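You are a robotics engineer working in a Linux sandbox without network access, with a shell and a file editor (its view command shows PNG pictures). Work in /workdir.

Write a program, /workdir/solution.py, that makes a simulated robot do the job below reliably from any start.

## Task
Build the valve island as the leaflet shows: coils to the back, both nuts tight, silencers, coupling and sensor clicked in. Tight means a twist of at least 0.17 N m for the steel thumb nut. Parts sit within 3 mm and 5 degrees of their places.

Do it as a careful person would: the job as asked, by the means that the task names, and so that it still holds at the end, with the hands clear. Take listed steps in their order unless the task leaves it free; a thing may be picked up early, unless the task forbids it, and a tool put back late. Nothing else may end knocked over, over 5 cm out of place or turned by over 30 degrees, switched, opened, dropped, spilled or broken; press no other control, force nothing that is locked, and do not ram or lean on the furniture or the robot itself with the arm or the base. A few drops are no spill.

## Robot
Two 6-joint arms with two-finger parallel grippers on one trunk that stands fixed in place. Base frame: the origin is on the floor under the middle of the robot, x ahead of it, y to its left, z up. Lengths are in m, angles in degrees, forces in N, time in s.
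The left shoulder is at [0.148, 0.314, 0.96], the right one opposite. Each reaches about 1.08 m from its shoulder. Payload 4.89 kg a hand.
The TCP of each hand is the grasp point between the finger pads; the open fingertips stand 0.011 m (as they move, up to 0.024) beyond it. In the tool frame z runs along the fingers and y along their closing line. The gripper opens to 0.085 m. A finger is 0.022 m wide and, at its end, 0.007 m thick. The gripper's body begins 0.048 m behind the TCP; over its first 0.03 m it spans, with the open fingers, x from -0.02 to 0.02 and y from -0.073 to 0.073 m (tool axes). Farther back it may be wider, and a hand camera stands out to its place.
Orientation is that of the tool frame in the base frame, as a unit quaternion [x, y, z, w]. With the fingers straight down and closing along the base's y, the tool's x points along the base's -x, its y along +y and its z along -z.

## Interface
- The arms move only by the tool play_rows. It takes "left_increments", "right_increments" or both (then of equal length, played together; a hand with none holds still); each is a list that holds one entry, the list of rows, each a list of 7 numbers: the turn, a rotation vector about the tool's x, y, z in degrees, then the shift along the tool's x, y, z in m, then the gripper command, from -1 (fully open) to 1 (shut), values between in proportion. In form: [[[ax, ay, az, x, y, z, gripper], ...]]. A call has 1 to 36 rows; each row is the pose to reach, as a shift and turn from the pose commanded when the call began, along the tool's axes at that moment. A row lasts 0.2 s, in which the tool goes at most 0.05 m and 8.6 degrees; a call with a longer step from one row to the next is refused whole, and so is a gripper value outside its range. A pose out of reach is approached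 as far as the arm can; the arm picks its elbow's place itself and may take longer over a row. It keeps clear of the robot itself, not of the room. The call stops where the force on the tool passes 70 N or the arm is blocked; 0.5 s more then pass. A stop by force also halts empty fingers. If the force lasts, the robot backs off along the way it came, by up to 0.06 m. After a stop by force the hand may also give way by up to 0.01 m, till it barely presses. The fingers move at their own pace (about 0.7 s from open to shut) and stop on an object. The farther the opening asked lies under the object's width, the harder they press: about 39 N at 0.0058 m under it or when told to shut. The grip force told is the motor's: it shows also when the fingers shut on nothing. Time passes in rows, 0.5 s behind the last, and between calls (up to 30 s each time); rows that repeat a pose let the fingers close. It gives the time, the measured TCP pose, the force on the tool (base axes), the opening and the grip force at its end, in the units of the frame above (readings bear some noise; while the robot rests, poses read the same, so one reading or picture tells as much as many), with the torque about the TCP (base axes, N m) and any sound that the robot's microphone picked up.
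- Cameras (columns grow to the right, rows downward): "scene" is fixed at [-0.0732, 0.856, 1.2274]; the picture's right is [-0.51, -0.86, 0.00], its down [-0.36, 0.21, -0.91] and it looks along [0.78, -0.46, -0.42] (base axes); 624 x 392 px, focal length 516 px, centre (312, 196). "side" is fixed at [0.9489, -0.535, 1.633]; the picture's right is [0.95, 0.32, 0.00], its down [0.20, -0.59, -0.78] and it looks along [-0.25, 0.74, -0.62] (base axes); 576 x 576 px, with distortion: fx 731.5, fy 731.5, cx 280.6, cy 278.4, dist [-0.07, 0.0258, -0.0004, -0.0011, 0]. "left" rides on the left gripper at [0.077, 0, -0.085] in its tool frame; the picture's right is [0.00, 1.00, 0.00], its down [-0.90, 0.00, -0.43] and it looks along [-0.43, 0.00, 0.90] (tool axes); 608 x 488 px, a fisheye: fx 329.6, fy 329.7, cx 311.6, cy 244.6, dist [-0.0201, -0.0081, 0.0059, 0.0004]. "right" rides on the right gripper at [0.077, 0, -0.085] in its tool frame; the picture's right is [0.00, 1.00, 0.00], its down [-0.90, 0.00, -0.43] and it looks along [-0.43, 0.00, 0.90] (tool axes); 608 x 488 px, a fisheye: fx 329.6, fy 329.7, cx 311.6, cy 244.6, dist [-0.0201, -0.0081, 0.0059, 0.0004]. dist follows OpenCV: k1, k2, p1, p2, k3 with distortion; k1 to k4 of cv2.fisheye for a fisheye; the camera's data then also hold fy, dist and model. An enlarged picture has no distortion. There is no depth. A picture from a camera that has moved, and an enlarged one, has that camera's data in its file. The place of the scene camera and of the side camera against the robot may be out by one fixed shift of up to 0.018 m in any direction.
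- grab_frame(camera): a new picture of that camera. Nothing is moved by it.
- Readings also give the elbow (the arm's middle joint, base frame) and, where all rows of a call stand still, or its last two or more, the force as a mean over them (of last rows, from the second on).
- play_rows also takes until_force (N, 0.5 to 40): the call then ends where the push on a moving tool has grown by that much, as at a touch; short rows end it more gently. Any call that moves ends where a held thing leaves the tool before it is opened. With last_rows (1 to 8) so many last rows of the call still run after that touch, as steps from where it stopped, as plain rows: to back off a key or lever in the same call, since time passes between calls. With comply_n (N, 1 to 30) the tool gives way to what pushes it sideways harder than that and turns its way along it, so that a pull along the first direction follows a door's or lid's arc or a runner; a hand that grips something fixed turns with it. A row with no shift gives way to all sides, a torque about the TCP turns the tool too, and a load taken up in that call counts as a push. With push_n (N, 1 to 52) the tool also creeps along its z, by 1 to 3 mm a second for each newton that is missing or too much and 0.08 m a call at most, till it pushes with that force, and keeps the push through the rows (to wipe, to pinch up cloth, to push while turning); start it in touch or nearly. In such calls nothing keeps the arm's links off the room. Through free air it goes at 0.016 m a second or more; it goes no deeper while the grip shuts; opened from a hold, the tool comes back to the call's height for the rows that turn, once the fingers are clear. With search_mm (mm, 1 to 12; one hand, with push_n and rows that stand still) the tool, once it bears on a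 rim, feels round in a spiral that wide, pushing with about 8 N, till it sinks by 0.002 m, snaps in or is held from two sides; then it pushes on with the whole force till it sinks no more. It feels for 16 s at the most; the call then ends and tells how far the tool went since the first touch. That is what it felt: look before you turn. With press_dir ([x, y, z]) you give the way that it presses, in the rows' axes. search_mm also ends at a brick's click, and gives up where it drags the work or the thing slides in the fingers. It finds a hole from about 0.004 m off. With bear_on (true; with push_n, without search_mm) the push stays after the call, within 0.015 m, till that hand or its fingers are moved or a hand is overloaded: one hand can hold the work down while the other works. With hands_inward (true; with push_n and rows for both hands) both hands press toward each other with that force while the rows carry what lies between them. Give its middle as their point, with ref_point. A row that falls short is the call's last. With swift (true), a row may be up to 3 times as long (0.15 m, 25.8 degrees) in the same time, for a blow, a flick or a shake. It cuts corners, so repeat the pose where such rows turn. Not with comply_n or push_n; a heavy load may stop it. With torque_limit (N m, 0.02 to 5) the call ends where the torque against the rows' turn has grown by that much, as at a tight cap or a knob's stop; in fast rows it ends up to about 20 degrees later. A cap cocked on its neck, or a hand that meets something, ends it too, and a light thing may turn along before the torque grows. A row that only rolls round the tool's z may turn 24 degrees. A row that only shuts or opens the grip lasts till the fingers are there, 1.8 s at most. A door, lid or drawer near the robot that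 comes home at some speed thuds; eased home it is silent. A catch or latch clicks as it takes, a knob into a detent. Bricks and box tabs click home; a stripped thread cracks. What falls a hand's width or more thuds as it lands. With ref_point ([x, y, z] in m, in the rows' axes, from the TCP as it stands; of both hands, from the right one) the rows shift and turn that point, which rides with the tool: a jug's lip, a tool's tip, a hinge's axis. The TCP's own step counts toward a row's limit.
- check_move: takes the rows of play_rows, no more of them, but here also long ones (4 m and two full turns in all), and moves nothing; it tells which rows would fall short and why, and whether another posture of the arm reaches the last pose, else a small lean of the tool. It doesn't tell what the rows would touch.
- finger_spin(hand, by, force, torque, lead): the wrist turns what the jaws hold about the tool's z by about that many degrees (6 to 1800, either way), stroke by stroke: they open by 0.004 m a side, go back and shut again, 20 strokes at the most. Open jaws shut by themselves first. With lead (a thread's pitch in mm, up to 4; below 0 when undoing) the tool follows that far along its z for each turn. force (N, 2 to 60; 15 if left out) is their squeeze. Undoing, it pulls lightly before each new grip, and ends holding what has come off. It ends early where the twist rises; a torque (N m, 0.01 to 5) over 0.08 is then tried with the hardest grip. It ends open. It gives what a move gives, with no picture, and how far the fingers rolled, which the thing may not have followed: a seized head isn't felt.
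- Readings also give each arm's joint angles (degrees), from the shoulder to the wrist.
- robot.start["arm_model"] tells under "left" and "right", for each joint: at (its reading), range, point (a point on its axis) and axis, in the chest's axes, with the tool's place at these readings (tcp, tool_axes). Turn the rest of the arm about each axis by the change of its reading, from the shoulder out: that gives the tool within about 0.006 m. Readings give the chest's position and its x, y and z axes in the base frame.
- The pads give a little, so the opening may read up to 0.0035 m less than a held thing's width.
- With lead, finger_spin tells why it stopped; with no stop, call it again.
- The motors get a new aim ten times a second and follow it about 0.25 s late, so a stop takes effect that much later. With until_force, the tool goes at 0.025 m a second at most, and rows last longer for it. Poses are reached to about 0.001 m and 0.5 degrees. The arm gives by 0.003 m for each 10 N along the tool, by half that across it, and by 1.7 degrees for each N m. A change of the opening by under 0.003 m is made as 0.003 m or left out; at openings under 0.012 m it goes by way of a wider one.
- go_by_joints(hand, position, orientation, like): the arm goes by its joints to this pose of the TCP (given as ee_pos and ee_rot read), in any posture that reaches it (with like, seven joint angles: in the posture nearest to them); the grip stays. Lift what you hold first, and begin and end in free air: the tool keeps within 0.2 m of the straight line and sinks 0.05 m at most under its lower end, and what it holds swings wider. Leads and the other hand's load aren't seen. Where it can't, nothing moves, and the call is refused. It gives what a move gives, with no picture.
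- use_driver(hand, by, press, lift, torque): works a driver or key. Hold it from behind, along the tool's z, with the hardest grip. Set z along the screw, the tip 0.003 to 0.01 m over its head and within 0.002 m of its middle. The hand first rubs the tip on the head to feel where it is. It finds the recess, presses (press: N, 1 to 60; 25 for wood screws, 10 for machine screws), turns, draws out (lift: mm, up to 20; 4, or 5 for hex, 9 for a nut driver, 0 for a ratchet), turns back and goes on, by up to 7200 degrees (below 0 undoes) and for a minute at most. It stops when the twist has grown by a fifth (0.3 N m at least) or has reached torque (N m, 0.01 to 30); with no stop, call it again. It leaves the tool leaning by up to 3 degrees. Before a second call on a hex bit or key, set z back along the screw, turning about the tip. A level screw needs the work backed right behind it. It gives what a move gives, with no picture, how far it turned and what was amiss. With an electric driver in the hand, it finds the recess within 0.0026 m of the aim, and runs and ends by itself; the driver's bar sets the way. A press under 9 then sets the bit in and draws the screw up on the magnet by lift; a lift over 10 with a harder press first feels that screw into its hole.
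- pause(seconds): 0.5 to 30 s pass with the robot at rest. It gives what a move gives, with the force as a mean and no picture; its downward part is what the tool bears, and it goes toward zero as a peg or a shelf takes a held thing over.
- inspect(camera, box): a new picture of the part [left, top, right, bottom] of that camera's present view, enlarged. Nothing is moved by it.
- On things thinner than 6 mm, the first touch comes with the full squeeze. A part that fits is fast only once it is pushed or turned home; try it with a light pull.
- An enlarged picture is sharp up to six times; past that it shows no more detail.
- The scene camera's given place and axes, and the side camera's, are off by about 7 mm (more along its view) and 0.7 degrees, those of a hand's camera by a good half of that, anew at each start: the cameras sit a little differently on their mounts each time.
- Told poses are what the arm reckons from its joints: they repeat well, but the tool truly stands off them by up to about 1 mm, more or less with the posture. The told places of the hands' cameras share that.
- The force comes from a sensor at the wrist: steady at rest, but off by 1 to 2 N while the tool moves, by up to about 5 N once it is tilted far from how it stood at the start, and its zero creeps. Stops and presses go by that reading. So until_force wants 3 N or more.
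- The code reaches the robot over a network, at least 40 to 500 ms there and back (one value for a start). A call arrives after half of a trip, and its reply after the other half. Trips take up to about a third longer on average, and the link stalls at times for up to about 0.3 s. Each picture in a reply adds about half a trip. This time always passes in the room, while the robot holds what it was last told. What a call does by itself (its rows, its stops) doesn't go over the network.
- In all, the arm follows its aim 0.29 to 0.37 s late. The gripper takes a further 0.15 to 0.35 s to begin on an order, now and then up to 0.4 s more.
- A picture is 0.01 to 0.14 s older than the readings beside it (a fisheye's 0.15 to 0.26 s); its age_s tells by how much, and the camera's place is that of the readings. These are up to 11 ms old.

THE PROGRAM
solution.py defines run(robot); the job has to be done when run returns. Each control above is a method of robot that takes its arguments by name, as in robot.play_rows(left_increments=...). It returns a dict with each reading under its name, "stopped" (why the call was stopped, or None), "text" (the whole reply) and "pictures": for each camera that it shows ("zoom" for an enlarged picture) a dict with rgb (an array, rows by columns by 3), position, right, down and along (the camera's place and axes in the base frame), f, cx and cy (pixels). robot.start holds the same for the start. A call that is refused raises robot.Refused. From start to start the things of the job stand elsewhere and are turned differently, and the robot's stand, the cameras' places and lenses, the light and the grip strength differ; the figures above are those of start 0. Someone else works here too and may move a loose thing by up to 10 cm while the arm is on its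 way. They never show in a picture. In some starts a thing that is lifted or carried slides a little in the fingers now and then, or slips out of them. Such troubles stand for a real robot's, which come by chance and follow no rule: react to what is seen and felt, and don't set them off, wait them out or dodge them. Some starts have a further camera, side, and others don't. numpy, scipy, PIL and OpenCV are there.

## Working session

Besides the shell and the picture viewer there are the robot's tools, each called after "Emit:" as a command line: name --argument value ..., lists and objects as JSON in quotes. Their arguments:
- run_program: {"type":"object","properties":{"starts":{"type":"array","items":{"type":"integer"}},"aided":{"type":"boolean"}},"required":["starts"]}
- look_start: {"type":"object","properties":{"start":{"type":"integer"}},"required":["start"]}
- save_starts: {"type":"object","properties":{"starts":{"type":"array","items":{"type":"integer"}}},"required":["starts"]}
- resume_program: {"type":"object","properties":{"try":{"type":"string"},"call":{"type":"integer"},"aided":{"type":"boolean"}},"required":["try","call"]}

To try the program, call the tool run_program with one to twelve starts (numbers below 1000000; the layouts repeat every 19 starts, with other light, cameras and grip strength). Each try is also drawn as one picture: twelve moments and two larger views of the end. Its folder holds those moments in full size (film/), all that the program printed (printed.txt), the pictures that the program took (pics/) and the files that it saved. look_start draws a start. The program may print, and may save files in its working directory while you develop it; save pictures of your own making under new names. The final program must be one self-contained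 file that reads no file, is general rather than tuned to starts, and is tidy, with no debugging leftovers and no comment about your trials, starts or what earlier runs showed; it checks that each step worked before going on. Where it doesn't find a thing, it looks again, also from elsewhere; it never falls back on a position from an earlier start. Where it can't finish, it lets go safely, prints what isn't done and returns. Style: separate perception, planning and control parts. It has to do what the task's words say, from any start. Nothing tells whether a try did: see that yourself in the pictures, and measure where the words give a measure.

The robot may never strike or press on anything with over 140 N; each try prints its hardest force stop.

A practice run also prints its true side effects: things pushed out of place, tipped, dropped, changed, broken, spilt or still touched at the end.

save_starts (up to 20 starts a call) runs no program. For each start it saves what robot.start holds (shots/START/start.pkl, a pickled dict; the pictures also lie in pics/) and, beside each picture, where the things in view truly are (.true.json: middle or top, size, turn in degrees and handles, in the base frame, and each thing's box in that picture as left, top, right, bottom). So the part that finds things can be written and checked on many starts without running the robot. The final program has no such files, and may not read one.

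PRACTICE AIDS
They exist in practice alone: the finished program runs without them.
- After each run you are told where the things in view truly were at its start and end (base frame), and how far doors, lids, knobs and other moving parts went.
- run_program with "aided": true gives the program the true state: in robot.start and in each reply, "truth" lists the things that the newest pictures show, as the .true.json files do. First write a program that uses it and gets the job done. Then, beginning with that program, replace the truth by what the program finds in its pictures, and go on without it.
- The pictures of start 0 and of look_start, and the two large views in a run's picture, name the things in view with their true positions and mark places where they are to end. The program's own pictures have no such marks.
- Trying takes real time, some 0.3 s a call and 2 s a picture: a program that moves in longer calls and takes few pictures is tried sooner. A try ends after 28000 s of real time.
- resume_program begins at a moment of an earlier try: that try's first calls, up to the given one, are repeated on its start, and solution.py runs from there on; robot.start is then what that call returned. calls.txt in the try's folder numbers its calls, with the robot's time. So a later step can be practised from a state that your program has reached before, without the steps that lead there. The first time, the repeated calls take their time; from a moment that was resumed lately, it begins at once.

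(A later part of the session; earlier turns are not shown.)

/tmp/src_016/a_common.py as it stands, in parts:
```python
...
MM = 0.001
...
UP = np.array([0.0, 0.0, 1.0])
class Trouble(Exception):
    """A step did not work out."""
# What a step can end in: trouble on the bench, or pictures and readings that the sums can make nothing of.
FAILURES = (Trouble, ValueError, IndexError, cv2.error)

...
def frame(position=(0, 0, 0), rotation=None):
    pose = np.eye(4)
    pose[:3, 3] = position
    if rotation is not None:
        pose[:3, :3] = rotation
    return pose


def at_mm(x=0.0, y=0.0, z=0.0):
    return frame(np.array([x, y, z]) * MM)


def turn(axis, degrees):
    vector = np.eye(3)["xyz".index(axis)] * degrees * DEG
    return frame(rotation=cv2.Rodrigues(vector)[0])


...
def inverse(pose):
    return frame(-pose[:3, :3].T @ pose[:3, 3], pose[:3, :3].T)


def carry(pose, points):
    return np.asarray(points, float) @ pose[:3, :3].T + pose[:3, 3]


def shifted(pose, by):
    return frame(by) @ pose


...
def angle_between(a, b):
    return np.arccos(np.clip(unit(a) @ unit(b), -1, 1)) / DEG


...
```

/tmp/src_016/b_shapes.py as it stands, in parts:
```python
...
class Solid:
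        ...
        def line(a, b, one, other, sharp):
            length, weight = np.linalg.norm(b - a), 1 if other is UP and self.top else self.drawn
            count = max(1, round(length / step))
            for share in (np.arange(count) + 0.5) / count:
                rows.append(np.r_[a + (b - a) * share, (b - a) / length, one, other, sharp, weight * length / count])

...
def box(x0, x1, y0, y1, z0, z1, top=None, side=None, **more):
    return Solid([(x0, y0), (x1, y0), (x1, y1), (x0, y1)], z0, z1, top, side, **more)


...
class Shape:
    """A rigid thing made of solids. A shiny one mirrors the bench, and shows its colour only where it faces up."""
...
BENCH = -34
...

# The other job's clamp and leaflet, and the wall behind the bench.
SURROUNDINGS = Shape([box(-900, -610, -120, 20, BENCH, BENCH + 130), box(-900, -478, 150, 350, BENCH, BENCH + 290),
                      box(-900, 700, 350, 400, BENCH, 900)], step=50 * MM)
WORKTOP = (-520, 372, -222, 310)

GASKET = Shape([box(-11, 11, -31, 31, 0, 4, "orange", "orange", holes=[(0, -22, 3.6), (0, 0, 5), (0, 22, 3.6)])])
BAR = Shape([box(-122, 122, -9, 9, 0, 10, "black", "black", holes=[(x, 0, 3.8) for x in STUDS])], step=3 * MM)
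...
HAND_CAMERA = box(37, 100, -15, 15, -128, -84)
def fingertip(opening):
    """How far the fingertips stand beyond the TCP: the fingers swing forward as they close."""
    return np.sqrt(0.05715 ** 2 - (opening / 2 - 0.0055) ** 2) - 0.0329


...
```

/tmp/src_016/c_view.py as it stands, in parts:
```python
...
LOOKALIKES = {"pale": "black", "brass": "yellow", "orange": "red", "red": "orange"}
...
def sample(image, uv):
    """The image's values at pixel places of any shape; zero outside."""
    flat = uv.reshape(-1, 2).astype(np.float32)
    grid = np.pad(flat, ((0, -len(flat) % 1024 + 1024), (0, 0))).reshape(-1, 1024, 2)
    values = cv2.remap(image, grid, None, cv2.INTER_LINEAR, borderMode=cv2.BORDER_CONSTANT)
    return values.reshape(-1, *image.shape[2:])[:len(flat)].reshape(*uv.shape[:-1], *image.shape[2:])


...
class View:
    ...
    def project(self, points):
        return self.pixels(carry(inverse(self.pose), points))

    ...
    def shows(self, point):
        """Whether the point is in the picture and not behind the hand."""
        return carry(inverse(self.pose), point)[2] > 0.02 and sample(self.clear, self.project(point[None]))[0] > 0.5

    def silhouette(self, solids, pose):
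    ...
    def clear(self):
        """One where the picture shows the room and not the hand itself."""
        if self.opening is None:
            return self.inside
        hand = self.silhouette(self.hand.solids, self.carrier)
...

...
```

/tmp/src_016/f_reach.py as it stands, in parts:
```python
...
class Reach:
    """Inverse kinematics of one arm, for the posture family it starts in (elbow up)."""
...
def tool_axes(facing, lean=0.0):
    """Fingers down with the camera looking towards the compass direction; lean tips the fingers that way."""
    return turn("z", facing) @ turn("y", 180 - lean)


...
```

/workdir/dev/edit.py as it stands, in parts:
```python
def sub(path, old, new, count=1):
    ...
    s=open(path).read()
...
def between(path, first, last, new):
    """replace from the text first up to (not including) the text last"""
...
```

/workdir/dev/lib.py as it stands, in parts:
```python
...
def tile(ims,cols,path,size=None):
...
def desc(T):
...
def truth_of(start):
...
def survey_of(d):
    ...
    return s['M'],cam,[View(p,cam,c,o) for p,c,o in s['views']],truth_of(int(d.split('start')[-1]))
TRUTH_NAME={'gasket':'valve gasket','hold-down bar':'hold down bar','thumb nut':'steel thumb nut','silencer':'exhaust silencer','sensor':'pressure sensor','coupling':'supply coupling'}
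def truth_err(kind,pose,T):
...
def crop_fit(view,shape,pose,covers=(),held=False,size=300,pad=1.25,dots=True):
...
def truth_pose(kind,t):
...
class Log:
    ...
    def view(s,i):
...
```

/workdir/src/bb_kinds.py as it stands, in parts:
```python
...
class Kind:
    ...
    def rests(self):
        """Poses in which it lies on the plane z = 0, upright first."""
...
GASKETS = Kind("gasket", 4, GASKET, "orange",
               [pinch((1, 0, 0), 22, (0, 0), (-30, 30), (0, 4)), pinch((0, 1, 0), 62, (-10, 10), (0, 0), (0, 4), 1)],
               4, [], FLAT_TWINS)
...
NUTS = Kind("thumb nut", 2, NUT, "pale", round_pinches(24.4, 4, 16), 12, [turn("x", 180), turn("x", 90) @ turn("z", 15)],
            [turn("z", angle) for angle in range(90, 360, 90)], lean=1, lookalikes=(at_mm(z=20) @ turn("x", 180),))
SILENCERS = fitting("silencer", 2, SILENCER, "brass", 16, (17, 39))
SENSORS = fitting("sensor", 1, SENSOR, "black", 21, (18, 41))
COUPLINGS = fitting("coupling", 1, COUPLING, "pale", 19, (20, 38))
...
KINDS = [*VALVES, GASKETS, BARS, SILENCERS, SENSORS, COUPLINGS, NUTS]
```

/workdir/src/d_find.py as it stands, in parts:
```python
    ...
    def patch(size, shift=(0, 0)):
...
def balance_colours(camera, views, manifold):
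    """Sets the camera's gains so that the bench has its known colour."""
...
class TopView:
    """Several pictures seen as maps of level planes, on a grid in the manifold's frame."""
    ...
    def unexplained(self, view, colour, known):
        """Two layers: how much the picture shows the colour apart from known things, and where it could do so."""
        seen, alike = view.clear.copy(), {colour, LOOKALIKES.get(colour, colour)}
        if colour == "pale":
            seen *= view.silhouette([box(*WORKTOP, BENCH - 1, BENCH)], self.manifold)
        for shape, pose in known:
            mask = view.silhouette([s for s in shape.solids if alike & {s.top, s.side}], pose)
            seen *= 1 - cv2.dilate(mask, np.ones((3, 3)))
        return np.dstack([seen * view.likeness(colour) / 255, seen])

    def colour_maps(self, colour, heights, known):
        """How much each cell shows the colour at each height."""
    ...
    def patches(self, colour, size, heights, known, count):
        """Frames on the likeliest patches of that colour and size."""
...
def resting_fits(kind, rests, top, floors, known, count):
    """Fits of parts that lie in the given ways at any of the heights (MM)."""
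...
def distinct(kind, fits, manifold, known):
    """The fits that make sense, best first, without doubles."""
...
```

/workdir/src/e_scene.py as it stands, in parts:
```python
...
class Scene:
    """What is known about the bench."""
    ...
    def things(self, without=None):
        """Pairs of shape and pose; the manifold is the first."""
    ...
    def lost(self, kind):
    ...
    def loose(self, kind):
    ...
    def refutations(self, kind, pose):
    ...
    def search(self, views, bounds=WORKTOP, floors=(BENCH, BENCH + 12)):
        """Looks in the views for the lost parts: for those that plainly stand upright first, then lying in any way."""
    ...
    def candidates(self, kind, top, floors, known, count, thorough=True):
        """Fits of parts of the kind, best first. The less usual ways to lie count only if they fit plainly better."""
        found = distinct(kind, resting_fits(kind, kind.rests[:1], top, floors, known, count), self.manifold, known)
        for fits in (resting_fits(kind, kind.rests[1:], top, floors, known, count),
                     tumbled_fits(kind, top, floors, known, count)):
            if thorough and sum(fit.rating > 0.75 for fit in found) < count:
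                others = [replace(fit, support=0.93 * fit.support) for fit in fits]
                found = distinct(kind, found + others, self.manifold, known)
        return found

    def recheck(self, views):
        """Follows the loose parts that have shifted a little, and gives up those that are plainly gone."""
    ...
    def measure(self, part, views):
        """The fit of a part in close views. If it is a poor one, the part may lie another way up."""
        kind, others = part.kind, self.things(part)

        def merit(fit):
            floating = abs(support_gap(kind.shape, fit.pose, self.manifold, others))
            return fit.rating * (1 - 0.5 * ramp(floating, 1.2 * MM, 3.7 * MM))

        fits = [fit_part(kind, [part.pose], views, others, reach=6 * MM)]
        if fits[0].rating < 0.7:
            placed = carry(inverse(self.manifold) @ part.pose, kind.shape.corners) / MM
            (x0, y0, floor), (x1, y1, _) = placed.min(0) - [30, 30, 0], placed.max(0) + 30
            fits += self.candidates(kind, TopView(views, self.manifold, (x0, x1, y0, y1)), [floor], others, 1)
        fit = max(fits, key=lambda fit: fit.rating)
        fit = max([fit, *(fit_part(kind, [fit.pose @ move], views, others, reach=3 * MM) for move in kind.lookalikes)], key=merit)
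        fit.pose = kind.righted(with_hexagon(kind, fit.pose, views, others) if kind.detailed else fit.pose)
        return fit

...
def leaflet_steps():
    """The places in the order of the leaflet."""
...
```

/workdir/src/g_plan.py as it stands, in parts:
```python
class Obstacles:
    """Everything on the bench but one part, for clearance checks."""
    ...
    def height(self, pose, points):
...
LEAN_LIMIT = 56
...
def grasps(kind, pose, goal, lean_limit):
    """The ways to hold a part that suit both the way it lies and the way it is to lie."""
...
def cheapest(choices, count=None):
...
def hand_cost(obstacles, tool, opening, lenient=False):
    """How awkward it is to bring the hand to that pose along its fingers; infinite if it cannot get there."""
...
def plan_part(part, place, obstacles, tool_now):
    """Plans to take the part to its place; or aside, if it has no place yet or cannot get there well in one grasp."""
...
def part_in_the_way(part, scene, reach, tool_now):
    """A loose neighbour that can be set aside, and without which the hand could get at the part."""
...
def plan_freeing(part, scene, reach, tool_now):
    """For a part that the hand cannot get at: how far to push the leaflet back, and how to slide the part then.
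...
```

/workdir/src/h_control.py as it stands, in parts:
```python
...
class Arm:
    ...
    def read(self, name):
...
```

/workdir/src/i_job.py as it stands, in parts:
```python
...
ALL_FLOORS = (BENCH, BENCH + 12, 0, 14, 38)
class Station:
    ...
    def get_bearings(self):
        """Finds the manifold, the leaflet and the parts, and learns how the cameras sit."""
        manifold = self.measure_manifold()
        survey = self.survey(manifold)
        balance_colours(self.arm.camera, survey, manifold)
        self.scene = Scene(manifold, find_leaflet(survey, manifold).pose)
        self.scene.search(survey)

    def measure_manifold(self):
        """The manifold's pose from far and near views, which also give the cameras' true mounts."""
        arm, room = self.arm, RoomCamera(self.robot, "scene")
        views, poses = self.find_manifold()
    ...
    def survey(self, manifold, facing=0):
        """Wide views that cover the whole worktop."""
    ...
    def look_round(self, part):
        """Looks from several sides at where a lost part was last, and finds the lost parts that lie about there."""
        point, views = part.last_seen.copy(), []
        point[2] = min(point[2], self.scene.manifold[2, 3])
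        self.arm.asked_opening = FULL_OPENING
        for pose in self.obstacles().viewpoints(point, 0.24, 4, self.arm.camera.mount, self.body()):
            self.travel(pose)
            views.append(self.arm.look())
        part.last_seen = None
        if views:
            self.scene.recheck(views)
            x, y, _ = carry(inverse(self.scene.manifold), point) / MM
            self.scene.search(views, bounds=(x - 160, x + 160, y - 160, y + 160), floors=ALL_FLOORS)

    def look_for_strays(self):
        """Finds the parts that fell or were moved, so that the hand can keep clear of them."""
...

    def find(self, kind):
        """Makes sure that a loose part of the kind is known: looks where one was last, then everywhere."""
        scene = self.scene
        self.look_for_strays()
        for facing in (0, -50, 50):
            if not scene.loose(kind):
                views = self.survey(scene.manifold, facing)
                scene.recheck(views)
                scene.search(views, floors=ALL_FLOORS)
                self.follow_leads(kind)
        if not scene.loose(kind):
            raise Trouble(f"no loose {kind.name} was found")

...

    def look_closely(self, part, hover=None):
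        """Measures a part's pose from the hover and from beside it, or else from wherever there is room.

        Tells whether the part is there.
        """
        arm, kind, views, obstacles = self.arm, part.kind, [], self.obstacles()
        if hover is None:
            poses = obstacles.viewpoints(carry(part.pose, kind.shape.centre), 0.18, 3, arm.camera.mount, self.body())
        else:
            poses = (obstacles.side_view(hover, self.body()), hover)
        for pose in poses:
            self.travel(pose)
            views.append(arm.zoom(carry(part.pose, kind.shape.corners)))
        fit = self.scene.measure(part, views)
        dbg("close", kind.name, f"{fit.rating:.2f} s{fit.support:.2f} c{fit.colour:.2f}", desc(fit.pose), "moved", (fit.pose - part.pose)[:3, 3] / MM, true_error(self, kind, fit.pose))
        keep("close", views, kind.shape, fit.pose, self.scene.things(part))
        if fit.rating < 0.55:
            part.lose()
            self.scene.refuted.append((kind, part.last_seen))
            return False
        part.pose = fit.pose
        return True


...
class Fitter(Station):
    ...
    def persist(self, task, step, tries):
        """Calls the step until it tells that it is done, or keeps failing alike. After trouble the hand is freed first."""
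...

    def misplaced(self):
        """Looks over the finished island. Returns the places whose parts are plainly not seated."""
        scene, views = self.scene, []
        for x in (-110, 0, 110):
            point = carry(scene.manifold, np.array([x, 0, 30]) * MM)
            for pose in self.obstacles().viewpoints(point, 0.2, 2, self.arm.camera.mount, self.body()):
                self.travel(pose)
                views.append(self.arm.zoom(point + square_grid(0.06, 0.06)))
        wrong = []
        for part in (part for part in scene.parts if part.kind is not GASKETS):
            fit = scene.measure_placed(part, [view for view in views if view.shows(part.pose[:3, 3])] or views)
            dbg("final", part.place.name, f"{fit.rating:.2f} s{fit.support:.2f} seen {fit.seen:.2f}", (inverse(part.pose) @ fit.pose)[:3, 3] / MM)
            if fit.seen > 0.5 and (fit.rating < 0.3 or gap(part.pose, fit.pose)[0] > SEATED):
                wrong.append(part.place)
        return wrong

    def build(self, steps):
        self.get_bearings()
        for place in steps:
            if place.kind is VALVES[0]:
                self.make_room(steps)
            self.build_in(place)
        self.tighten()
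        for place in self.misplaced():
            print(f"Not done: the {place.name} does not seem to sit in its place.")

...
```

```bash
cd /workdir && cat dev/det.py; cat dev/all.txt | tr '\n' ' '; head -12 runs/016_start1024/dbg.txt | cut -c1-160; python3 - <<'E'
exec(open('/workdir/dev/lib.py').read())
L=Log('runs/016_start1024'); 
for t in L.L[0][2]['truth']:
    if 'nut' in t['name']: print(carry(inverse(L.M),t['centre'])*1000)
print(desc(inverse(L.M)@L.leaf))
E
```

```text
exec(open('/workdir/dev/lib.py').read())
def dbg(*a): print('     ',*a)
for d in sys.argv[1:]:
    if glob.glob(d+'/survey.pkl'):
        M,cam,V,T=survey_of(d); V=V[5:]
    else:
        L=Log(d); V=[L.view(i) for i in range(1,L.S['gasket 1']['call']+1) if L.L[i][0]=='grab_frame']; M,cam=L.M,L.cam; T=truth_of(int(d.split('start')[-1]))
    balance_colours(cam,V,M); t0=time.time()
    sc=Scene(M,find_leaflet(V,M).pose); sc.search(V); bad=[]
    for p in sc.parts:
        if p.pose is None: bad.append(p.kind.name+' LOST'); continue
        t,e=truth_err(p.kind,p.pose,T); tilt=angle_between(p.pose[:3,2],UP)
        if t is None or np.linalg.norm(e)>4 or abs(tilt-t['tilt'])>7: bad.append(f"{p.kind.name} e{np.linalg.norm(e):.0f} t{tilt:.0f}/{t and t['tilt']}")
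    print(int(d.split('start')[-1])%19,d,f'{time.time()-t0:.0f}s',bad,flush=True)
    pickle.dump((M,sc.leaflet,[(p.kind.name,p.pose) for p in sc.parts if p.pose is not None]),open(d+'/det.pkl','wb'))
runs/007_start1 runs/007_start4 runs/007_start6 runs/007_start9 runs/008_start190 runs/008_start192 runs/008_start193 runs/008_start195 runs/008_start197 runs/008_start198 runs/008_start200 runs/008_start201 runs/008_start202 runs/008_start203 runs/012_start1024 runs/014_start1021 runs/014_start1022 runs/014_start1023 runs/014_start1025 lock 1.00
lock 1.00
lock 1.00
lock 1.00
lock 1.00
manifold [684.1 507.9 753.3] yaw -45.1 tilt 0.0 [-0.78  2.65  4.1 ] room 0.96 [ -4.  -27.8   9.3] yaw 0.7 tilt 0.1
search thumb nut False 0.26 [-495.5  158.2  -32.7] yaw -0.8 tilt 0.0
search thumb nut True 0.67 [245.2 248.5 -14.8] yaw 3.8 tilt 180.0
== gasket 1  call 35 t 72 cpu 45 rss 299
close gasket 0.99 s0.99 c0.99 [682.  354.  718.8] yaw -44.7 tilt 0.0 moved [ 0.59  0.24 -0.09] ERR [-0.02  0.01 -1.2 ] tyaw -45.0 ttilt 0
plan cost 1.8 w62 lean 0 [ 0.    0.   18.95] True
shut 61.9 42.2 [-0.2, 0.1, 0.0] [-0.17  0.55 -0.56]
[295.46  -6.8  -25.29]
[245.01 249.83 -25.29]
[ -8.85 153.24 -31.61] yaw 1.96 tilt 20.86
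```

```bash
cd /workdir && (head -10 dev/all.txt | xargs python3 dev/det.py > /tmp/d1.txt 2>&1 &) ; tail -9 dev/all.txt | xargs python3 dev/det.py > /tmp/d2.txt 2>&1; sleep 30; cat /tmp/d1.txt /tmp/d2.txt; cat dev/mkresume.py; cat dev/t20.py
```

```text
Still running in the background as job /tmp/bash_jobs.1000/1ce819789123 (pid 27581).
```

```bash
cd /workdir && sleep 45; cat /tmp/d1.txt /tmp/d2.txt; cat dev/mkresume.py; cat dev/t20.py; pgrep -f det.py
```

```text
      search sensor False 0.57 [-216.99  -40.47  -35.1 ] yaw -2.14 tilt 0.04
      search sensor True 0.57 [-216.99  -40.47  -35.1 ] yaw -2.14 tilt 0.04
1 runs/007_start1 30s ['yellow valve e2 t7/0']
      search thumb nut False 0.31 [-496.    157.26  -33.3 ] yaw 0.07 tilt 0.00
      search thumb nut True 0.76 [-39.83  75.17 -34.66] yaw 103.71 tilt 0.02
4 runs/007_start4 29s []
      search coupling True 0.74 [-298.11   26.54  -23.21] yaw 0.59 tilt 93.32
6 runs/007_start6 34s []
9 runs/007_start9 22s []
      search sensor False 0.59 [-256.34  156.17  -36.18] yaw -0.89 tilt 0.04
      search coupling False 0.36 [ 329.87 -123.05  -37.29] yaw 0.36 tilt 0.03
      search sensor True 0.59 [-256.34  156.17  -36.18] yaw -0.89 tilt 0.04
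      search coupling True 0.71 [ 16.25 -82.21 -35.07] yaw -0.39 tilt 0.03
0 runs/008_start190 50s []
2 runs/008_start192 25s ['thumb nut e4 t0/0']
3 runs/008_start193 31s []
5 runs/008_start195 33s []
      search coupling False 0.22 [-476.91  250.85  -35.39] yaw 0.17 tilt 0.01
      search coupling True 0.79 [-172.73   41.93  -34.33] yaw -0.56 tilt 0.04
7 runs/008_start197 38s []
      search silencer False 0.13 [-403.86 -149.64  -30.02] yaw 0.38 tilt 0.01
      search silencer True 0.40 [250.71 174.37  12.98] yaw 1.28 tilt 179.98
8 runs/008_start198 38s ['silencer LOST']
      search yellow valve False 0.58 [198.79  14.17 -34.39] yaw -97.09 tilt 0.10
      search yellow valve True 0.58 [198.79  14.17 -34.39] yaw -97.09 tilt 0.10
10 runs/008_start200 74s []
      search sensor False 0.57 [-364.93   75.16  -34.85] yaw 2.06 tilt 0.04
      search sensor True 0.57 [-364.93   75.16  -34.85] yaw 2.06 tilt 0.04
11 runs/008_start201 43s []
      search yellow valve False 0.59 [ 203.69 -176.9   -34.59] yaw 67.17 tilt 0.02
      search yellow valve True 0.59 [ 203.69 -176.9   -34.59] yaw 67.17 tilt 0.02
12 runs/008_start202 87s []
13 runs/008_start203 32s []
17 runs/012_start1024 26s ['coupling e5 t0/0']
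14 runs/014_start1021 29s []
15 runs/014_start1022 33s []
16 runs/014_start1023 27s []
      search coupling False 0.20 [-483.6   234.12  -31.14] yaw 0.04 tilt 0.01
      search coupling True 0.31 [-492.77  163.25    9.39] yaw -0.30 tilt 174.73
18 runs/014_start1025 40s ['coupling LOST']
      search sensor False 0.57 [-216.99  -40.47  -35.1 ] yaw -2.14 tilt 0.04
      search sensor True 0.57 [-216.99  -40.47  -35.1 ] yaw -2.14 tilt 0.04
1 runs/007_start1 31s ['yellow valve e2 t7/0']
      search thumb nut False 0.31 [-496.    157.26  -33.3 ] yaw 0.07 tilt 0.00
      search thumb nut True 0.76 [-39.83  75.17 -34.66] yaw 103.71 tilt 0.02
4 runs/007_start4 29s []
      search coupling True 0.74 [-298.11   26.54  -23.21] yaw 0.59 tilt 93.32
6 runs/007_start6 33s []
9 runs/007_start9 23s []
      search sensor False 0.59 [-256.34  156.17  -36.18] yaw -0.89 tilt 0.04
      search coupling False 0.36 [ 329.87 -123.05  -37.29] yaw 0.36 tilt 0.03
      search sensor True 0.59 [-256.34  156.17  -36.18] yaw -0.89 tilt 0.04
      search coupling True 0.71 [ 16.25 -82.21 -35.07] yaw -0.39 tilt 0.03
0 runs/008_start190 51s []
2 runs/008_start192 25s ['thumb nut e4 t0/0']
3 runs/008_start193 30s []
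5 runs/008_start195 32s []
      search coupling False 0.22 [-476.91  250.85  -35.39] yaw 0.17 tilt 0.01
      search coupling True 0.79 [-172.73   41.93  -34.33] yaw -0.56 tilt 0.04
7 runs/008_start197 36s []
      search silencer False 0.13 [-403.86 -149.64  -30.02] yaw 0.38 tilt 0.01
      search silencer True 0.40 [250.71 174.37  12.98] yaw 1.28 tilt 179.98
8 runs/008_start198 37s ['silencer LOST']
      search yellow valve False 0.58 [198.79  14.17 -34.39] yaw -97.09 tilt 0.10
      search yellow valve True 0.58 [198.79  14.17 -34.39] yaw -97.09 tilt 0.10
10 runs/008_start200 75s []
      search sensor False 0.57 [-364.93   75.16  -34.85] yaw 2.06 tilt 0.04
      search sensor True 0.57 [-364.93   75.16  -34.85] yaw 2.06 tilt 0.04
11 runs/008_start201 44s []
      search yellow valve False 0.59 [ 203.69 -176.9   -34.59] yaw 67.17 tilt 0.02
      search yellow valve True 0.59 [ 203.69 -176.9   -34.59] yaw 67.17 tilt 0.02
12 runs/008_start202 90s []
13 runs/008_start203 31s []
17 runs/012_start1024 26s ['coupling e5 t0/0']
14 runs/014_start1021 29s []
15 runs/014_start1022 33s []
16 runs/014_start1023 25s []
      search coupling False 0.20 [-483.6   234.12  -31.14] yaw 0.04 tilt 0.01
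      search coupling True 0.31 [-492.77  163.25    9.39] yaw -0.30 tilt 174.73
18 runs/014_start1025 42s ['coupling LOST']
"""usage: mkresume.py run_dir step script.py  -> builds solution.py that restores the snapshot and calls experiment(job, steps)"""
import sys,pickle,base64,subprocess
d,step,script=sys.argv[1:4]
q=pickle.load(open(d+'/snap.pkl','rb'))[step]
open('/tmp/resume_part.py','w').write(f'''
import base64 as _b64
RESUME=True
_Q=_pk.loads(_b64.b64decode({base64.b64encode(pickle.dumps(q))!r}))
def _restore(robot):
    now=dict(robot.start); pics=dict(now.get('pictures') or {{}})
    pics['left']=robot.grab_frame(camera='left')['pictures']['left']; pics['scene']=robot.grab_frame(camera='scene')['pictures']['scene']
    robot.start={{**_Q['start'],**now,'pictures':pics}}
    job=Fitter(robot); a=job.arm
    a.told_mount=_Q['told']; a.camera.mount=_Q['mount']; a.camera.gains=_Q['gains']; a.asked_opening=_Q['asked']
    job.scene=Scene(_Q['M'],_Q['L']); steps=leaflet_steps(); by={{p.name:p for p in steps}}
    for p,(pose,n) in zip(job.scene.parts,_Q['parts']): p.pose,p.place=pose,by.get(n)
    if _Q['room']:
        job.room_camera=RoomCamera(robot,'scene'); job.room_camera.camera.mount,job.room_camera.camera.gains=_Q['room']
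    _SNAP['resume']=snapshot(job)
    return job,steps
def _real_run(robot):
    experiment(*_restore(robot))
''')
subprocess.run(['python3','/workdir/build.py','/workdir/dev/log.py','/tmp/resume_part.py',script])
print('resume at call',q['call'])
exec(open('/workdir/dev/lib.py').read())
def dbg(*a): print('   ',*a)
L=Log('runs/014_start1009'); ims=[draw(L.view(i),[(OTHER_KIT,L.M)],k=1.5)[:480,100:800] for i in (315,317)]
L1=Log('runs/014_start1011'); i=[i for i in range(1,36) if L1.L[i][0]=='grab_frame'][0]; ims.append(draw(L1.view(i),[(OTHER_KIT,L1.M)],k=1.5)[100:580,0:700])
L2=Log('runs/014_start1022'); i=[i for i in range(1,36) if L2.L[i][0]=='grab_frame'][0]; ims.append(draw(L2.view(i),[(OTHER_KIT,L2.M)],k=1.5)[100:580,0:700])
tile(ims,2,'/tmp/m.png')
sc=L.scene('coupling'); st=list(L.S.values())[0]['start']; reach=Reach(st['arm_model']['left'],frame(st['chest position']))
part=sc.loose(COUPLINGS)[0]; x,y,_=carry(inverse(L.M),part.pose[:3,3])/MM; part.lose(); t=time.time()
sc.search([L.view(i) for i in (315,317,319,321)],bounds=(x-160,x+160,y-160,y+160),floors=ALL_FLOORS); print(time.time()-t, carry(part.pose,COUPLINGS.shape.centre))
now=shifted(tool_axes(45),L.M[:3,3]+[0,0,.15]); steps=leaflet_steps()
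def show(plan):
    a,b=plan.tool,plan.goal@plan.grasp.tool; print(f"cost {plan.cost:.1f} lean {angle_between(a[:3,2],-UP):.0f}/{angle_between(b[:3,2],-UP):.0f}",plan.final,carry(plan.grasp.tool,[0,0,fingertip(plan.grasp.width)])*1000)
t=time.time(); p=plan_part(part,steps[11],Obstacles(sc,reach,part),now); print(time.time()-t)
if p: show(p)
else:
    push,by=plan_freeing(part,sc,reach,now); print(push,by@L.M[:3,:3],time.time()-t); part.pose=shifted(part.pose,by); show(plan_part(part,steps[11],Obstacles(sc,reach,part),now))
L=Log('runs/014_start1021'); sc=L.scene('blue valve'); part=sc.loose(BARS)[0]; t=time.time()
push,by=plan_freeing(part,sc,reach,now); print(push,by@L.M[:3,:3],time.time()-t)
print(desc(inverse(L.M)@plan_leaflet_touch(sc.leaflet,Obstacles(sc,reach))))
part.pose=shifted(part.pose,by); sc.leaflet=shifted(sc.leaflet,L.M[:3,1]*push); show(plan_part(part,None,Obstacles(sc,reach,part),now))
```

```bash
cd /workdir && head -12 runs/014_start1025/dbg.txt | cut -c1-150; grep -n -E "search|TROUBLE" runs/014_start1025/dbg.txt | cut -c1-150;  python3 - <<'E'
exec(open('/workdir/dev/lib.py').read())
ims=[]
M,cam,V,T=survey_of('runs/008_start198'); V=V[5:]
for t in T:
    if 'silencer' in t['name']:
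        print(carry(inverse(M),t['centre'])*1000,t['tilt'])
        if carry(inverse(M),t['centre'])[1]>0.05: ims+=[crop_fit(v,SILENCERS.shape,truth_pose(SILENCERS,t),size=240,pad=3,dots=False) for v in V if v.shows(np.array(t['centre']))][:6]
L=Log('runs/014_start1025'); V=[L.view(i) for i in range(1,L.S['gasket 1']['call']+1) if L.L[i][0]=='grab_frame']
print(desc(inverse(L.M)@L.leaf))
for t in truth_of(18):
    if 'coupling' in t['name']:
        print(carry(inverse(L.M),t['centre'])*1000,t['tilt']); ims+=[crop_fit(v,COUPLINGS.shape,truth_pose(COUPLINGS,t),size=240,pad=3,dots=False) for v in V if v.shows(np.array(t['centre']))][:6]
tile(ims,6,'/tmp/a.png')
E
```

```text
lock 1.00
lock 1.00
lock 1.00
lock 1.00
lock 1.00
manifold [684.5 507.4 754. ] yaw -44.9 tilt 0.0 [-0.64 -0.33  6.59] room 1.00 [ -1.   17.6 -14.3] yaw -0.7 tilt 0.7
== gasket 1  call 35 t 68 cpu 46 rss 281
close gasket 0.81 s0.81 c1.00 [571.3 455.5 731.2] yaw 130.6 tilt 22.1 moved [-0.03  0.51 -0.43] ERR [ 0.02 -0.1  -0.94] tyaw -50.0 ttilt 22
plan cost 2.0 w22 lean 3 [ 0.   14.44 27.06] True
shut 22.1 34.9 [0.2, 0.6, 0.7] [ 0.12 -0.4  -0.05]
   still 0.85 slid 0.85
in hand 0.85 s0.85 c0.98 [-1.01  0.22 -0.28] [ 0.06 -0.53 -1.35] ERR [-0.46  0.62 -0.46] tyaw -44.0 ttilt 1 base s1.00 seen 0.20
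65:TROUBLE the fingers did not close on the yellow valve as planned
66:search yellow valve False 0.77 [240.4 -55.5 -33.2] yaw -172.4 tilt 3.8
129:   #323 play_rows {'push_n': 10, 'search_mm': 3} -> r 8: it sank and bears again, or is held from two sides; the commanded {'the left tool went si
130:searched [-0.67  0.85  4.19] [2.5, -0.5, 1.1]
[250.08 174.71 -12.49] 0
[ 325.84 -179.53  -12.49] 0
[  1.14 153.59 -31.68] yaw -0.24 tilt 20.80
[ -1.66 -81.22 -14.95] 0
```

View /tmp/a.png

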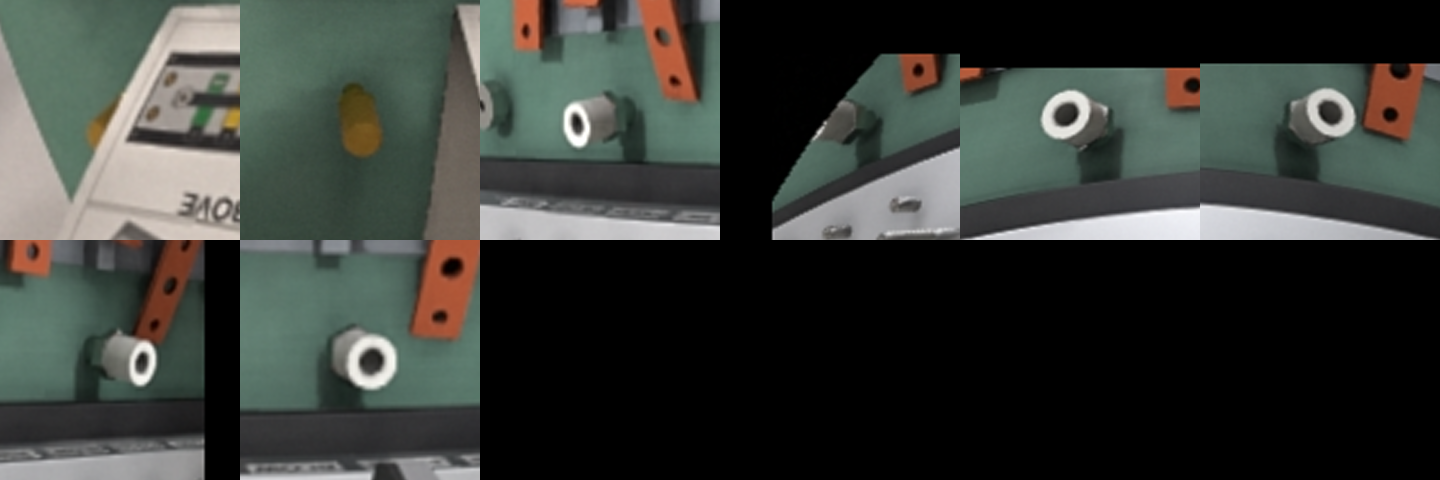

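```bash
cd /workdir && cat > dev/t27.py <<'E'
exec(open('/workdir/dev/lib.py').read())
def dbg(*a): pass
KN={k.name:k for k in KINDS}; ims=[]
for d in ('runs/014_start1025','runs/008_start197','runs/008_start190'):
    if glob.glob(d+'/survey.pkl'): M,cam,V,T=survey_of(d); V=V[5:]
    else:
        L=Log(d); V=[L.view(i) for i in range(1,L.S['gasket 1']['call']+1) if L.L[i][0]=='grab_frame']; M,cam=L.M,L.cam
    balance_colours(cam,V,M)
    _,leaf,parts=pickle.load(open(d+'/det.pkl','rb')); sc=Scene(M,leaf)
    for n,pose in parts:
        if n not in('supply coupling','coupling','thumb nut'): sc.lost(KN[n])[0].pose=pose
    top=TopView(V,M,WORKTOP); known=sc.things(); kind=COUPLINGS
    mid,size=kind.patch(kind.rests[0]); hs=[round(f+mid[2]/MM)//4*4*MM for f in (BENCH,BENCH+12)]; print(hs,size)
    P=top.patches('pale',size,hs,known,10)
    for p in P: print((inverse(M)@p)[:3,3]*1000)
    m=top.colour_maps('pale',hs,known)[0]; ims.append(cv2.resize((m[::-1]*255).astype(np.uint8)[...,None].repeat(3,2),None,fx=2,fy=2))
tile(ims,2,'/tmp/a.png')
E
python3 dev/t27.py
```

```text
[0.0, 0.012] [0.02 0.02]
[-472.5  143.    12. ]
[-475.   225.5   12. ]
[-442.5  248.    12. ]
[-460.   260.5    0. ]
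[350.  250.5  12. ]
[352.5 265.5   0. ]
[-405.   265.5    0. ]
[ -2.5 -82.    0. ]
[-425.  248.   12.]
[-485.   235.5    0. ]
[0.0, 0.012] [0.02 0.02]
[-472.5  245.5   12. ]
[-482.5  150.5    0. ]
[355. 268.   0.]
[-175.    40.5    0. ]
[210. 268.   0.]
[-265.  258.   12.]
[-482.5  255.5    0. ]
[-440.  248.   12.]
[-312.5  270.5    0. ]
[-427.5  218.    12. ]
[0.0, 0.012] [0.02 0.02]
[-482.5  148.     0. ]
[-407.5  265.5    0. ]
[ 332.5 -124.5   12. ]
[-475.   225.5   12. ]
[-442.5  248.    12. ]
[-460.  263.    0.]
[-460.  143.   12.]
[ 15. -82.   0.]
[-270.  258.   12.]
[-310.  258.   12.]
```

View /tmp/a.png

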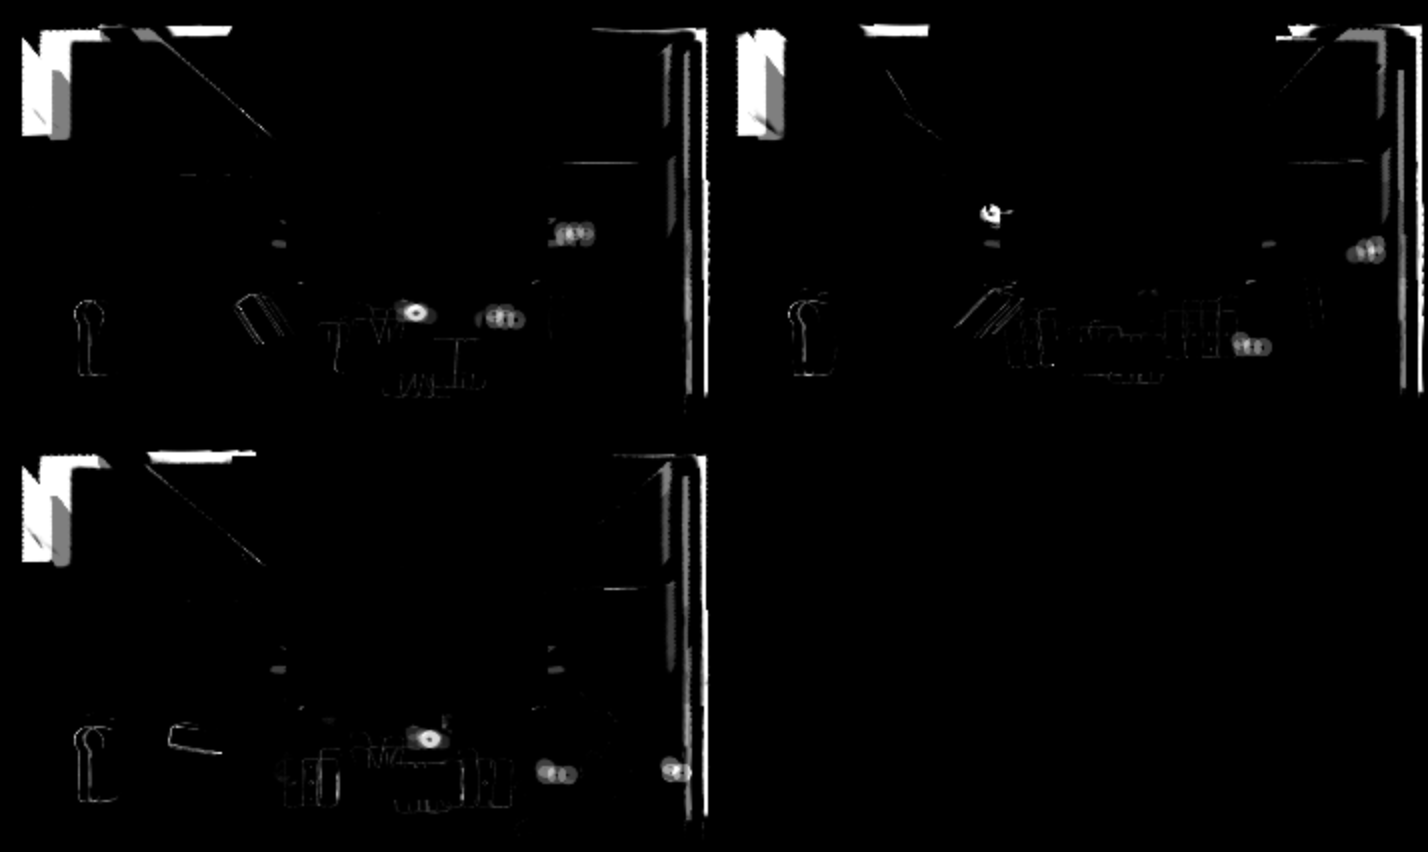

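```bash
cd /workdir && cat > dev/t28.py <<'E'
exec(open('/workdir/dev/lib.py').read())
ims=[]
for d in ('runs/014_start1025','runs/016_start1012'):
    L=Log(d); V=[L.view(i) for i in range(1,L.S['gasket 1']['call']+1) if L.L[i][0]=='grab_frame']; M=L.M
    for v,(x0,x1) in ((V[1],(-620,-180)),(V[4],(60,500))):
        g=np.dstack(np.meshgrid(np.arange(x0,x1,.7),np.arange(380,60,-.7),BENCH))*MM
        im=np.ascontiguousarray(sample(v.rgb,v.project(carry(M,g)))[...,::-1])
        for x in range(-600,500,50):
            u=int((x-x0)/.7); cv2.line(im,(u,0),(u,12),(0,0,255)); cv2.putText(im,str(x),(u-15,25),0,.4,(0,0,255))
        for y in range(100,380,50):
            u=int((380-y)/.7); cv2.line(im,(0,u),(12,u),(0,0,255)); cv2.putText(im,str(y),(14,u+4),0,.4,(0,0,255))
        s=v.silhouette(SURROUNDINGS.solids,M); e=sample(s,v.project(carry(M,g))); im[cv2.morphologyEx(e,cv2.MORPH_GRADIENT,np.ones((3,3)))>0]=(255,0,255)
        ims.append(im)
tile(ims,2,'/tmp/a.png')
E
python3 dev/t28.py
```

```text
(no output)
```

View /tmp/a.png

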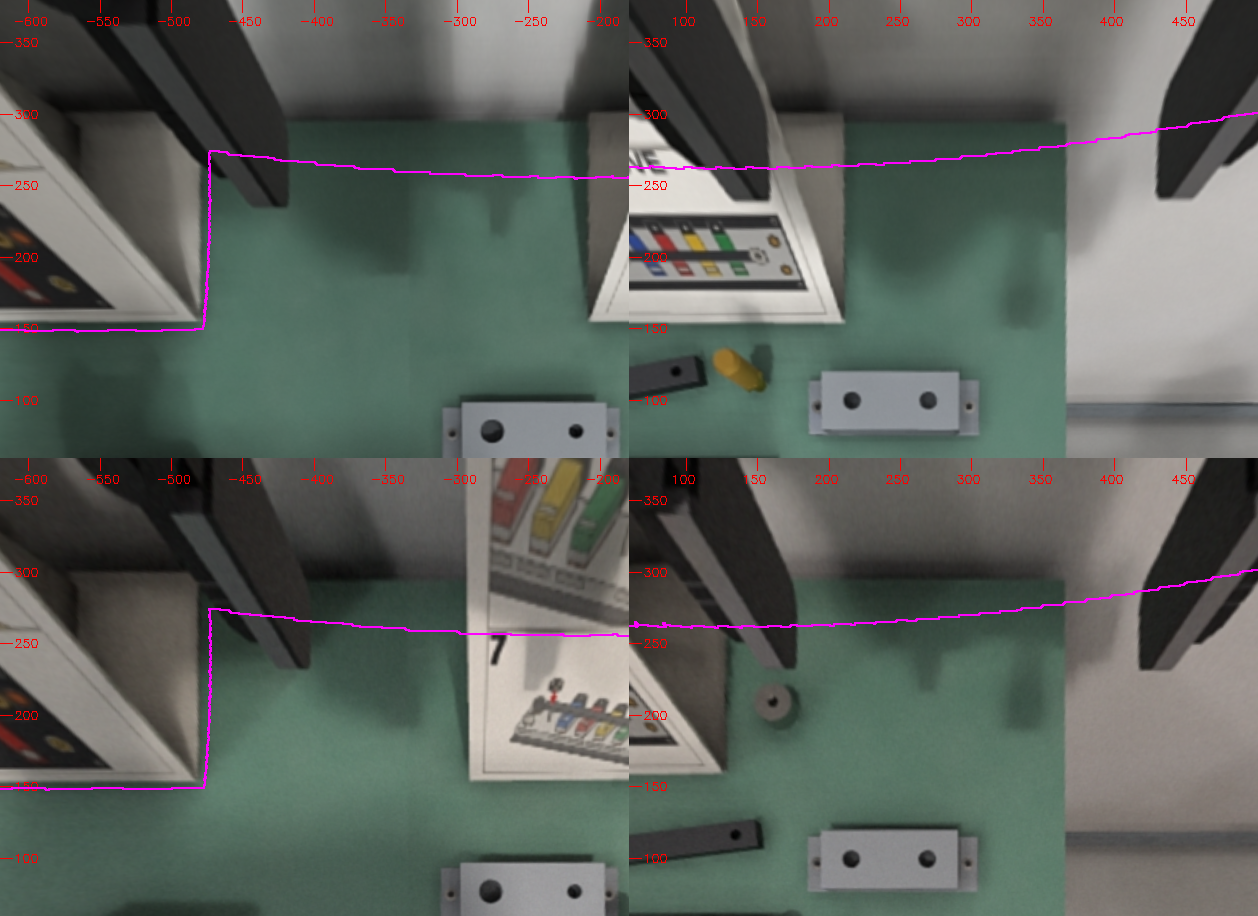

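```bash
cd /workdir && python3 - <<'E'
exec(open('dev/edit.py').read())
between('b_shapes.py','# The other job\'s clamp and leaflet','GASKET =','''# The other job's leaflet and clamp, and the wall behind the bench.
OTHER_LEAFLET = box(-900, -478, 150, 350, BENCH, BENCH + 290)
SURROUNDINGS = Shape([OTHER_LEAFLET, box(-900, -610, -120, 20, BENCH, BENCH + 130),
                      box(-900, 700, 350, 400, BENCH, 900)])
WORKTOP = (-520, 364, -222, 292)

''')
between('d_find.py','        seen, alike = view.clear.copy()','        for shape, pose in known:','''        seen = view.clear * (1 - view.silhouette([OTHER_LEAFLET], self.manifold))
        alike = {colour, LOOKALIKES.get(colour, colour)}
        if colour == "pale":
            seen *= view.silhouette([box(*WORKTOP, BENCH - 1, BENCH)], self.manifold)
''')
sub('e_scene.py','''        found = distinct(kind, resting_fits(kind, kind.rests[:1], top, floors, known, count), self.manifold, known)
''','''        upright = resting_fits(kind, kind.rests[:1], top, floors, known, count + 3 * thorough)
        found = distinct(kind, upright, self.manifold, known)
''')
sub('i_job.py','''        self.scene.search(survey)
''','''        self.scene.search(survey)
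        self.follow_leads()
        if any(self.scene.lost(kind) for kind in KINDS):
            self.look_everywhere(-50)
''')
between('i_job.py','    def find(self, kind)','    def look_closely','''    def look_everywhere(self, facing):
        views = self.survey(self.scene.manifold, facing)
        self.scene.recheck(views)
        self.scene.search(views, floors=ALL_FLOORS)
        self.follow_leads()

    def follow_leads(self):
        """Looks closely at what might be the lost parts."""
        scene = self.scene
        for kind in KINDS:
            for lead in scene.leads.pop(kind, [])[:3]:
                if scene.lost(kind) and not scene.refutations(kind, lead.pose):
                    part = scene.lost(kind)[0]
                    part.pose = lead.pose
                    self.look_closely(part)
                    part.last_seen = None

    def find(self, kind):
        """Makes sure that a loose part of the kind is known: looks where one was last, then everywhere."""
        self.look_for_strays()
        for facing in (0, 50, -50):
            if not self.scene.loose(kind):
                self.look_everywhere(facing)
        if not self.scene.loose(kind):
            raise Trouble(f"no loose {kind.name} was found")

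''')
sub('i_job.py','''            self.scene.search(views, bounds=(x - 160, x + 160, y - 160, y + 160), floors=ALL_FLOORS)
''','''            self.scene.search(views, bounds=(x - 160, x + 160, y - 160, y + 160), floors=ALL_FLOORS)
            self.follow_leads()
''')
sub('i_job.py','''        fit = self.scene.measure(part, views)
''','''        fit = self.scene.measure(part, views)
''')
E
grep -n "SURROUNDINGS" src/*.py; python3 dev/names.py;  (python3 dev/det.py runs/014_start1025 runs/008_start190 > /tmp/d1.txt &) ; python3 dev/det.py runs/008_start197 runs/007_start4; sleep 5; cat /tmp/d1.txt
```

```text
src/b_shapes.py:204:SURROUNDINGS = Shape([OTHER_LEAFLET, box(-900, -610, -120, 20, BENCH, BENCH + 130),
src/g_plan.py:9:        things += [(SURROUNDINGS, np.eye(4)), *((place.kind.shape, place.pose) for place in filled)]
unused: ['_sys', 'valve']
unused methods: []
7 runs/008_start197 27s []
4 runs/007_start4 27s []
18 runs/014_start1025 26s []
```

```bash
cd /workdir && cat /tmp/d1.txt && python3 - <<'E'
exec(open('dev/edit.py').read())
sub('a_common.py','FAILURES = (Trouble, ValueError, IndexError, cv2.error)','FAILURES = (Trouble, ArithmeticError, LookupError, TypeError, ValueError, cv2.error)')
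sub('e_scene.py','        if fits[0].rating < 0.7:\n','        if fits[0].rating < 0.7 and views:\n')
sub('i_job.py','''        self.follow_leads()
        if any(self.scene.lost(kind) for kind in KINDS):
            self.look_everywhere(-50)
''','')
sub('i_job.py','''    def misplaced(self):''','''    def find_the_rest(self):
        """Looks again for the parts that the first survey did not show plainly."""
        def step():
            self.follow_leads()
            if any(self.scene.lost(kind) for kind in KINDS):
                self.look_everywhere(-50)
            return True

        self.persist("finding the parts", step, 2)

    def misplaced(self):''')
sub('i_job.py','''        self.get_bearings()
''','''        self.get_bearings()
        self.find_the_rest()
''')
E
cat > dev/t29.py <<'E'
exec(open('/workdir/dev/lib.py').read())
def dbg(*a): print('   ',*a)
steps=leaflet_steps()
def setup(d,name):
    L=Log(d); sc=L.scene(name); st=list(L.S.values())[0]['start']; return L,sc,Reach(st['arm_model']['left'],frame(st['chest position'])),shifted(tool_axes(45),L.M[:3,3]+[0,0,.15])
def show(plan):
    if not plan: print('no plan'); return
    a,b=plan.tool,plan.goal@plan.grasp.tool; print(f"cost {plan.cost:.1f} lean {angle_between(a[:3,2],-UP):.0f}/{angle_between(b[:3,2],-UP):.0f}",plan.final,carry(plan.grasp.tool,[0,0,fingertip(plan.grasp.width)])*1000,'goal',desc(inverse(L.M)@plan.goal))
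if __name__=='__main__':
  L,sc,reach,now=setup('runs/016_start1017','right nut'); part=sc.loose(NUTS)[0]
  part.pose=frame(part.pose[:3,3]*[1,1,0]+UP*(L.M[2,3]+BENCH*MM))@NUTS.rests[1]
  for _ in range(3):
    t=time.time(); p=plan_part(part,steps[-1],Obstacles(sc,reach,part),now); show(p); print(time.time()-t)
    if not p or p.final: break
    part.pose=p.goal; part.set_aside=True
  for d,name,kind,i in (('runs/016_start1014','gasket 4',GASKETS,3),('runs/016_start1024','sensor',SENSORS,10)):
    L,sc,reach,now=setup(d,name); part=sc.loose(kind)[0]; t=time.time(); print(d,desc(inverse(L.M)@part.pose))
    show(plan_part(part,steps[i],Obstacles(sc,reach,part),now))
    n=part_in_the_way(part,sc,reach,now); print(n and n.kind.name,time.time()-t)
    try:
        push,by=plan_freeing(part,sc,reach,now); print(push,by@L.M[:3,:3],time.time()-t); part.pose=shifted(part.pose,by); show(plan_part(part,steps[i],Obstacles(sc,reach,part),now))
    except Trouble as e: print(e)
E
python3 dev/t29.py
```

```text
18 runs/014_start1025 26s []
      search sensor False 0.59 [-256.34  156.17  -36.18] yaw -0.89 tilt 0.04
      search sensor True 0.59 [-256.34  156.17  -36.18] yaw -0.89 tilt 0.04
0 runs/008_start190 43s []Traceback (most recent call last):
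  File "/workdir/dev/t29.py", line 10, in <module>
    L,sc,reach,now=setup('runs/016_start1017','right nut'); part=sc.loose(NUTS)[0]
                                                                 ~~~~~~~~~~~~~~^^^
IndexError: list index out of range
```

```bash
cd /workdir && sed -i "s/setup('runs\/016_start1017','right nut')/setup('runs\/016_start1017','left nut')/" dev/t29.py && python3 dev/t29.py
```

```text
no plan
3.1023547649383545
runs/016_start1014 [ -33.18 -107.8   -26.97] yaw 4.64 tilt 32.56
no plan
sensor 4.1590416431427
0 [ 0.02 -0.02  0.  ] 4.562919616699219
cost 6.0 lean 33/0 True [-4.   0.   0.7] goal [67.5  0.   0. ] yaw 0.00 tilt 0.00
runs/016_start1024 [-245.37   41.99  -25.45] yaw 88.35 tilt 90.02
no plan
None 3.4432501792907715
0 [-0.   -0.04  0.  ] 4.825126647949219
cost 7.2 lean 0/0 False [ 0.  -3.8 29.5] goal [-240.  -122.   -23.5] yaw 180.00 tilt 90.00
```

```bash
cd /workdir && cat > dev/t30.py <<'E'
exec(open('/workdir/dev/t29.py').read().split('if __name__')[0])
L,sc,reach,now=setup('runs/016_start1017','left nut'); part=sc.loose(NUTS)[0]
base=L.M@at_mm(200,-120,BENCH); ob=Obstacles(sc,reach,part)
for a,b in ((1,2),(2,0)):
    G=cheapest(grasps(NUTS,NUTS.rests[a],NUTS.rests[b],LEAN_LIMIT)); print(a,b,len(G))
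    for g in G[:8]:
        A,B=NUTS.rests[a]@g.tool,NUTS.rests[b]@g.tool
        print(f'{g.cost:.1f}',angle_between(A[:3,2],-UP).round(),angle_between(B[:3,2],-UP).round(),'cam',A[2,0].round(2),B[2,0].round(2),[round(min(hand_cost(ob,base@turn('z',y)@T,0.036) for y in range(0,360,45)),1) for T in (A,B)],[ob.height(base@T,HAND_CAMERA.corners).round(3) for T in (A,B)])
E
python3 dev/t30.py
```

```text
1 2 0
2 0 24
5.4 45.0 45.0 cam -0.71 0.71 [np.float64(0.0), np.float64(0.0)] [np.float64(0.016), np.float64(0.111)]
5.4 45.0 45.0 cam 0.71 -0.71 [np.float64(0.0), inf] [np.float64(0.113), np.float64(0.014)]
5.6 50.0 40.0 cam -0.77 0.64 [inf, np.float64(0.0)] [np.float64(0.003), np.float64(0.114)]
5.6 50.0 40.0 cam 0.77 -0.64 [np.float64(0.1), np.float64(0.0)] [np.float64(0.108), np.float64(0.026)]
5.8 40.0 50.0 cam -0.64 0.77 [np.float64(0.0), np.float64(0.0)] [np.float64(0.029), np.float64(0.107)]
5.8 40.0 50.0 cam 0.64 -0.77 [np.float64(0.0), inf] [np.float64(0.117), np.float64(0.002)]
6.0 50.0 40.0 cam -0.77 0.64 [inf, np.float64(0.0)] [np.float64(0.004), np.float64(0.115)]
6.0 50.0 40.0 cam 0.77 -0.64 [np.float64(0.1), np.float64(0.0)] [np.float64(0.109), np.float64(0.027)]
```

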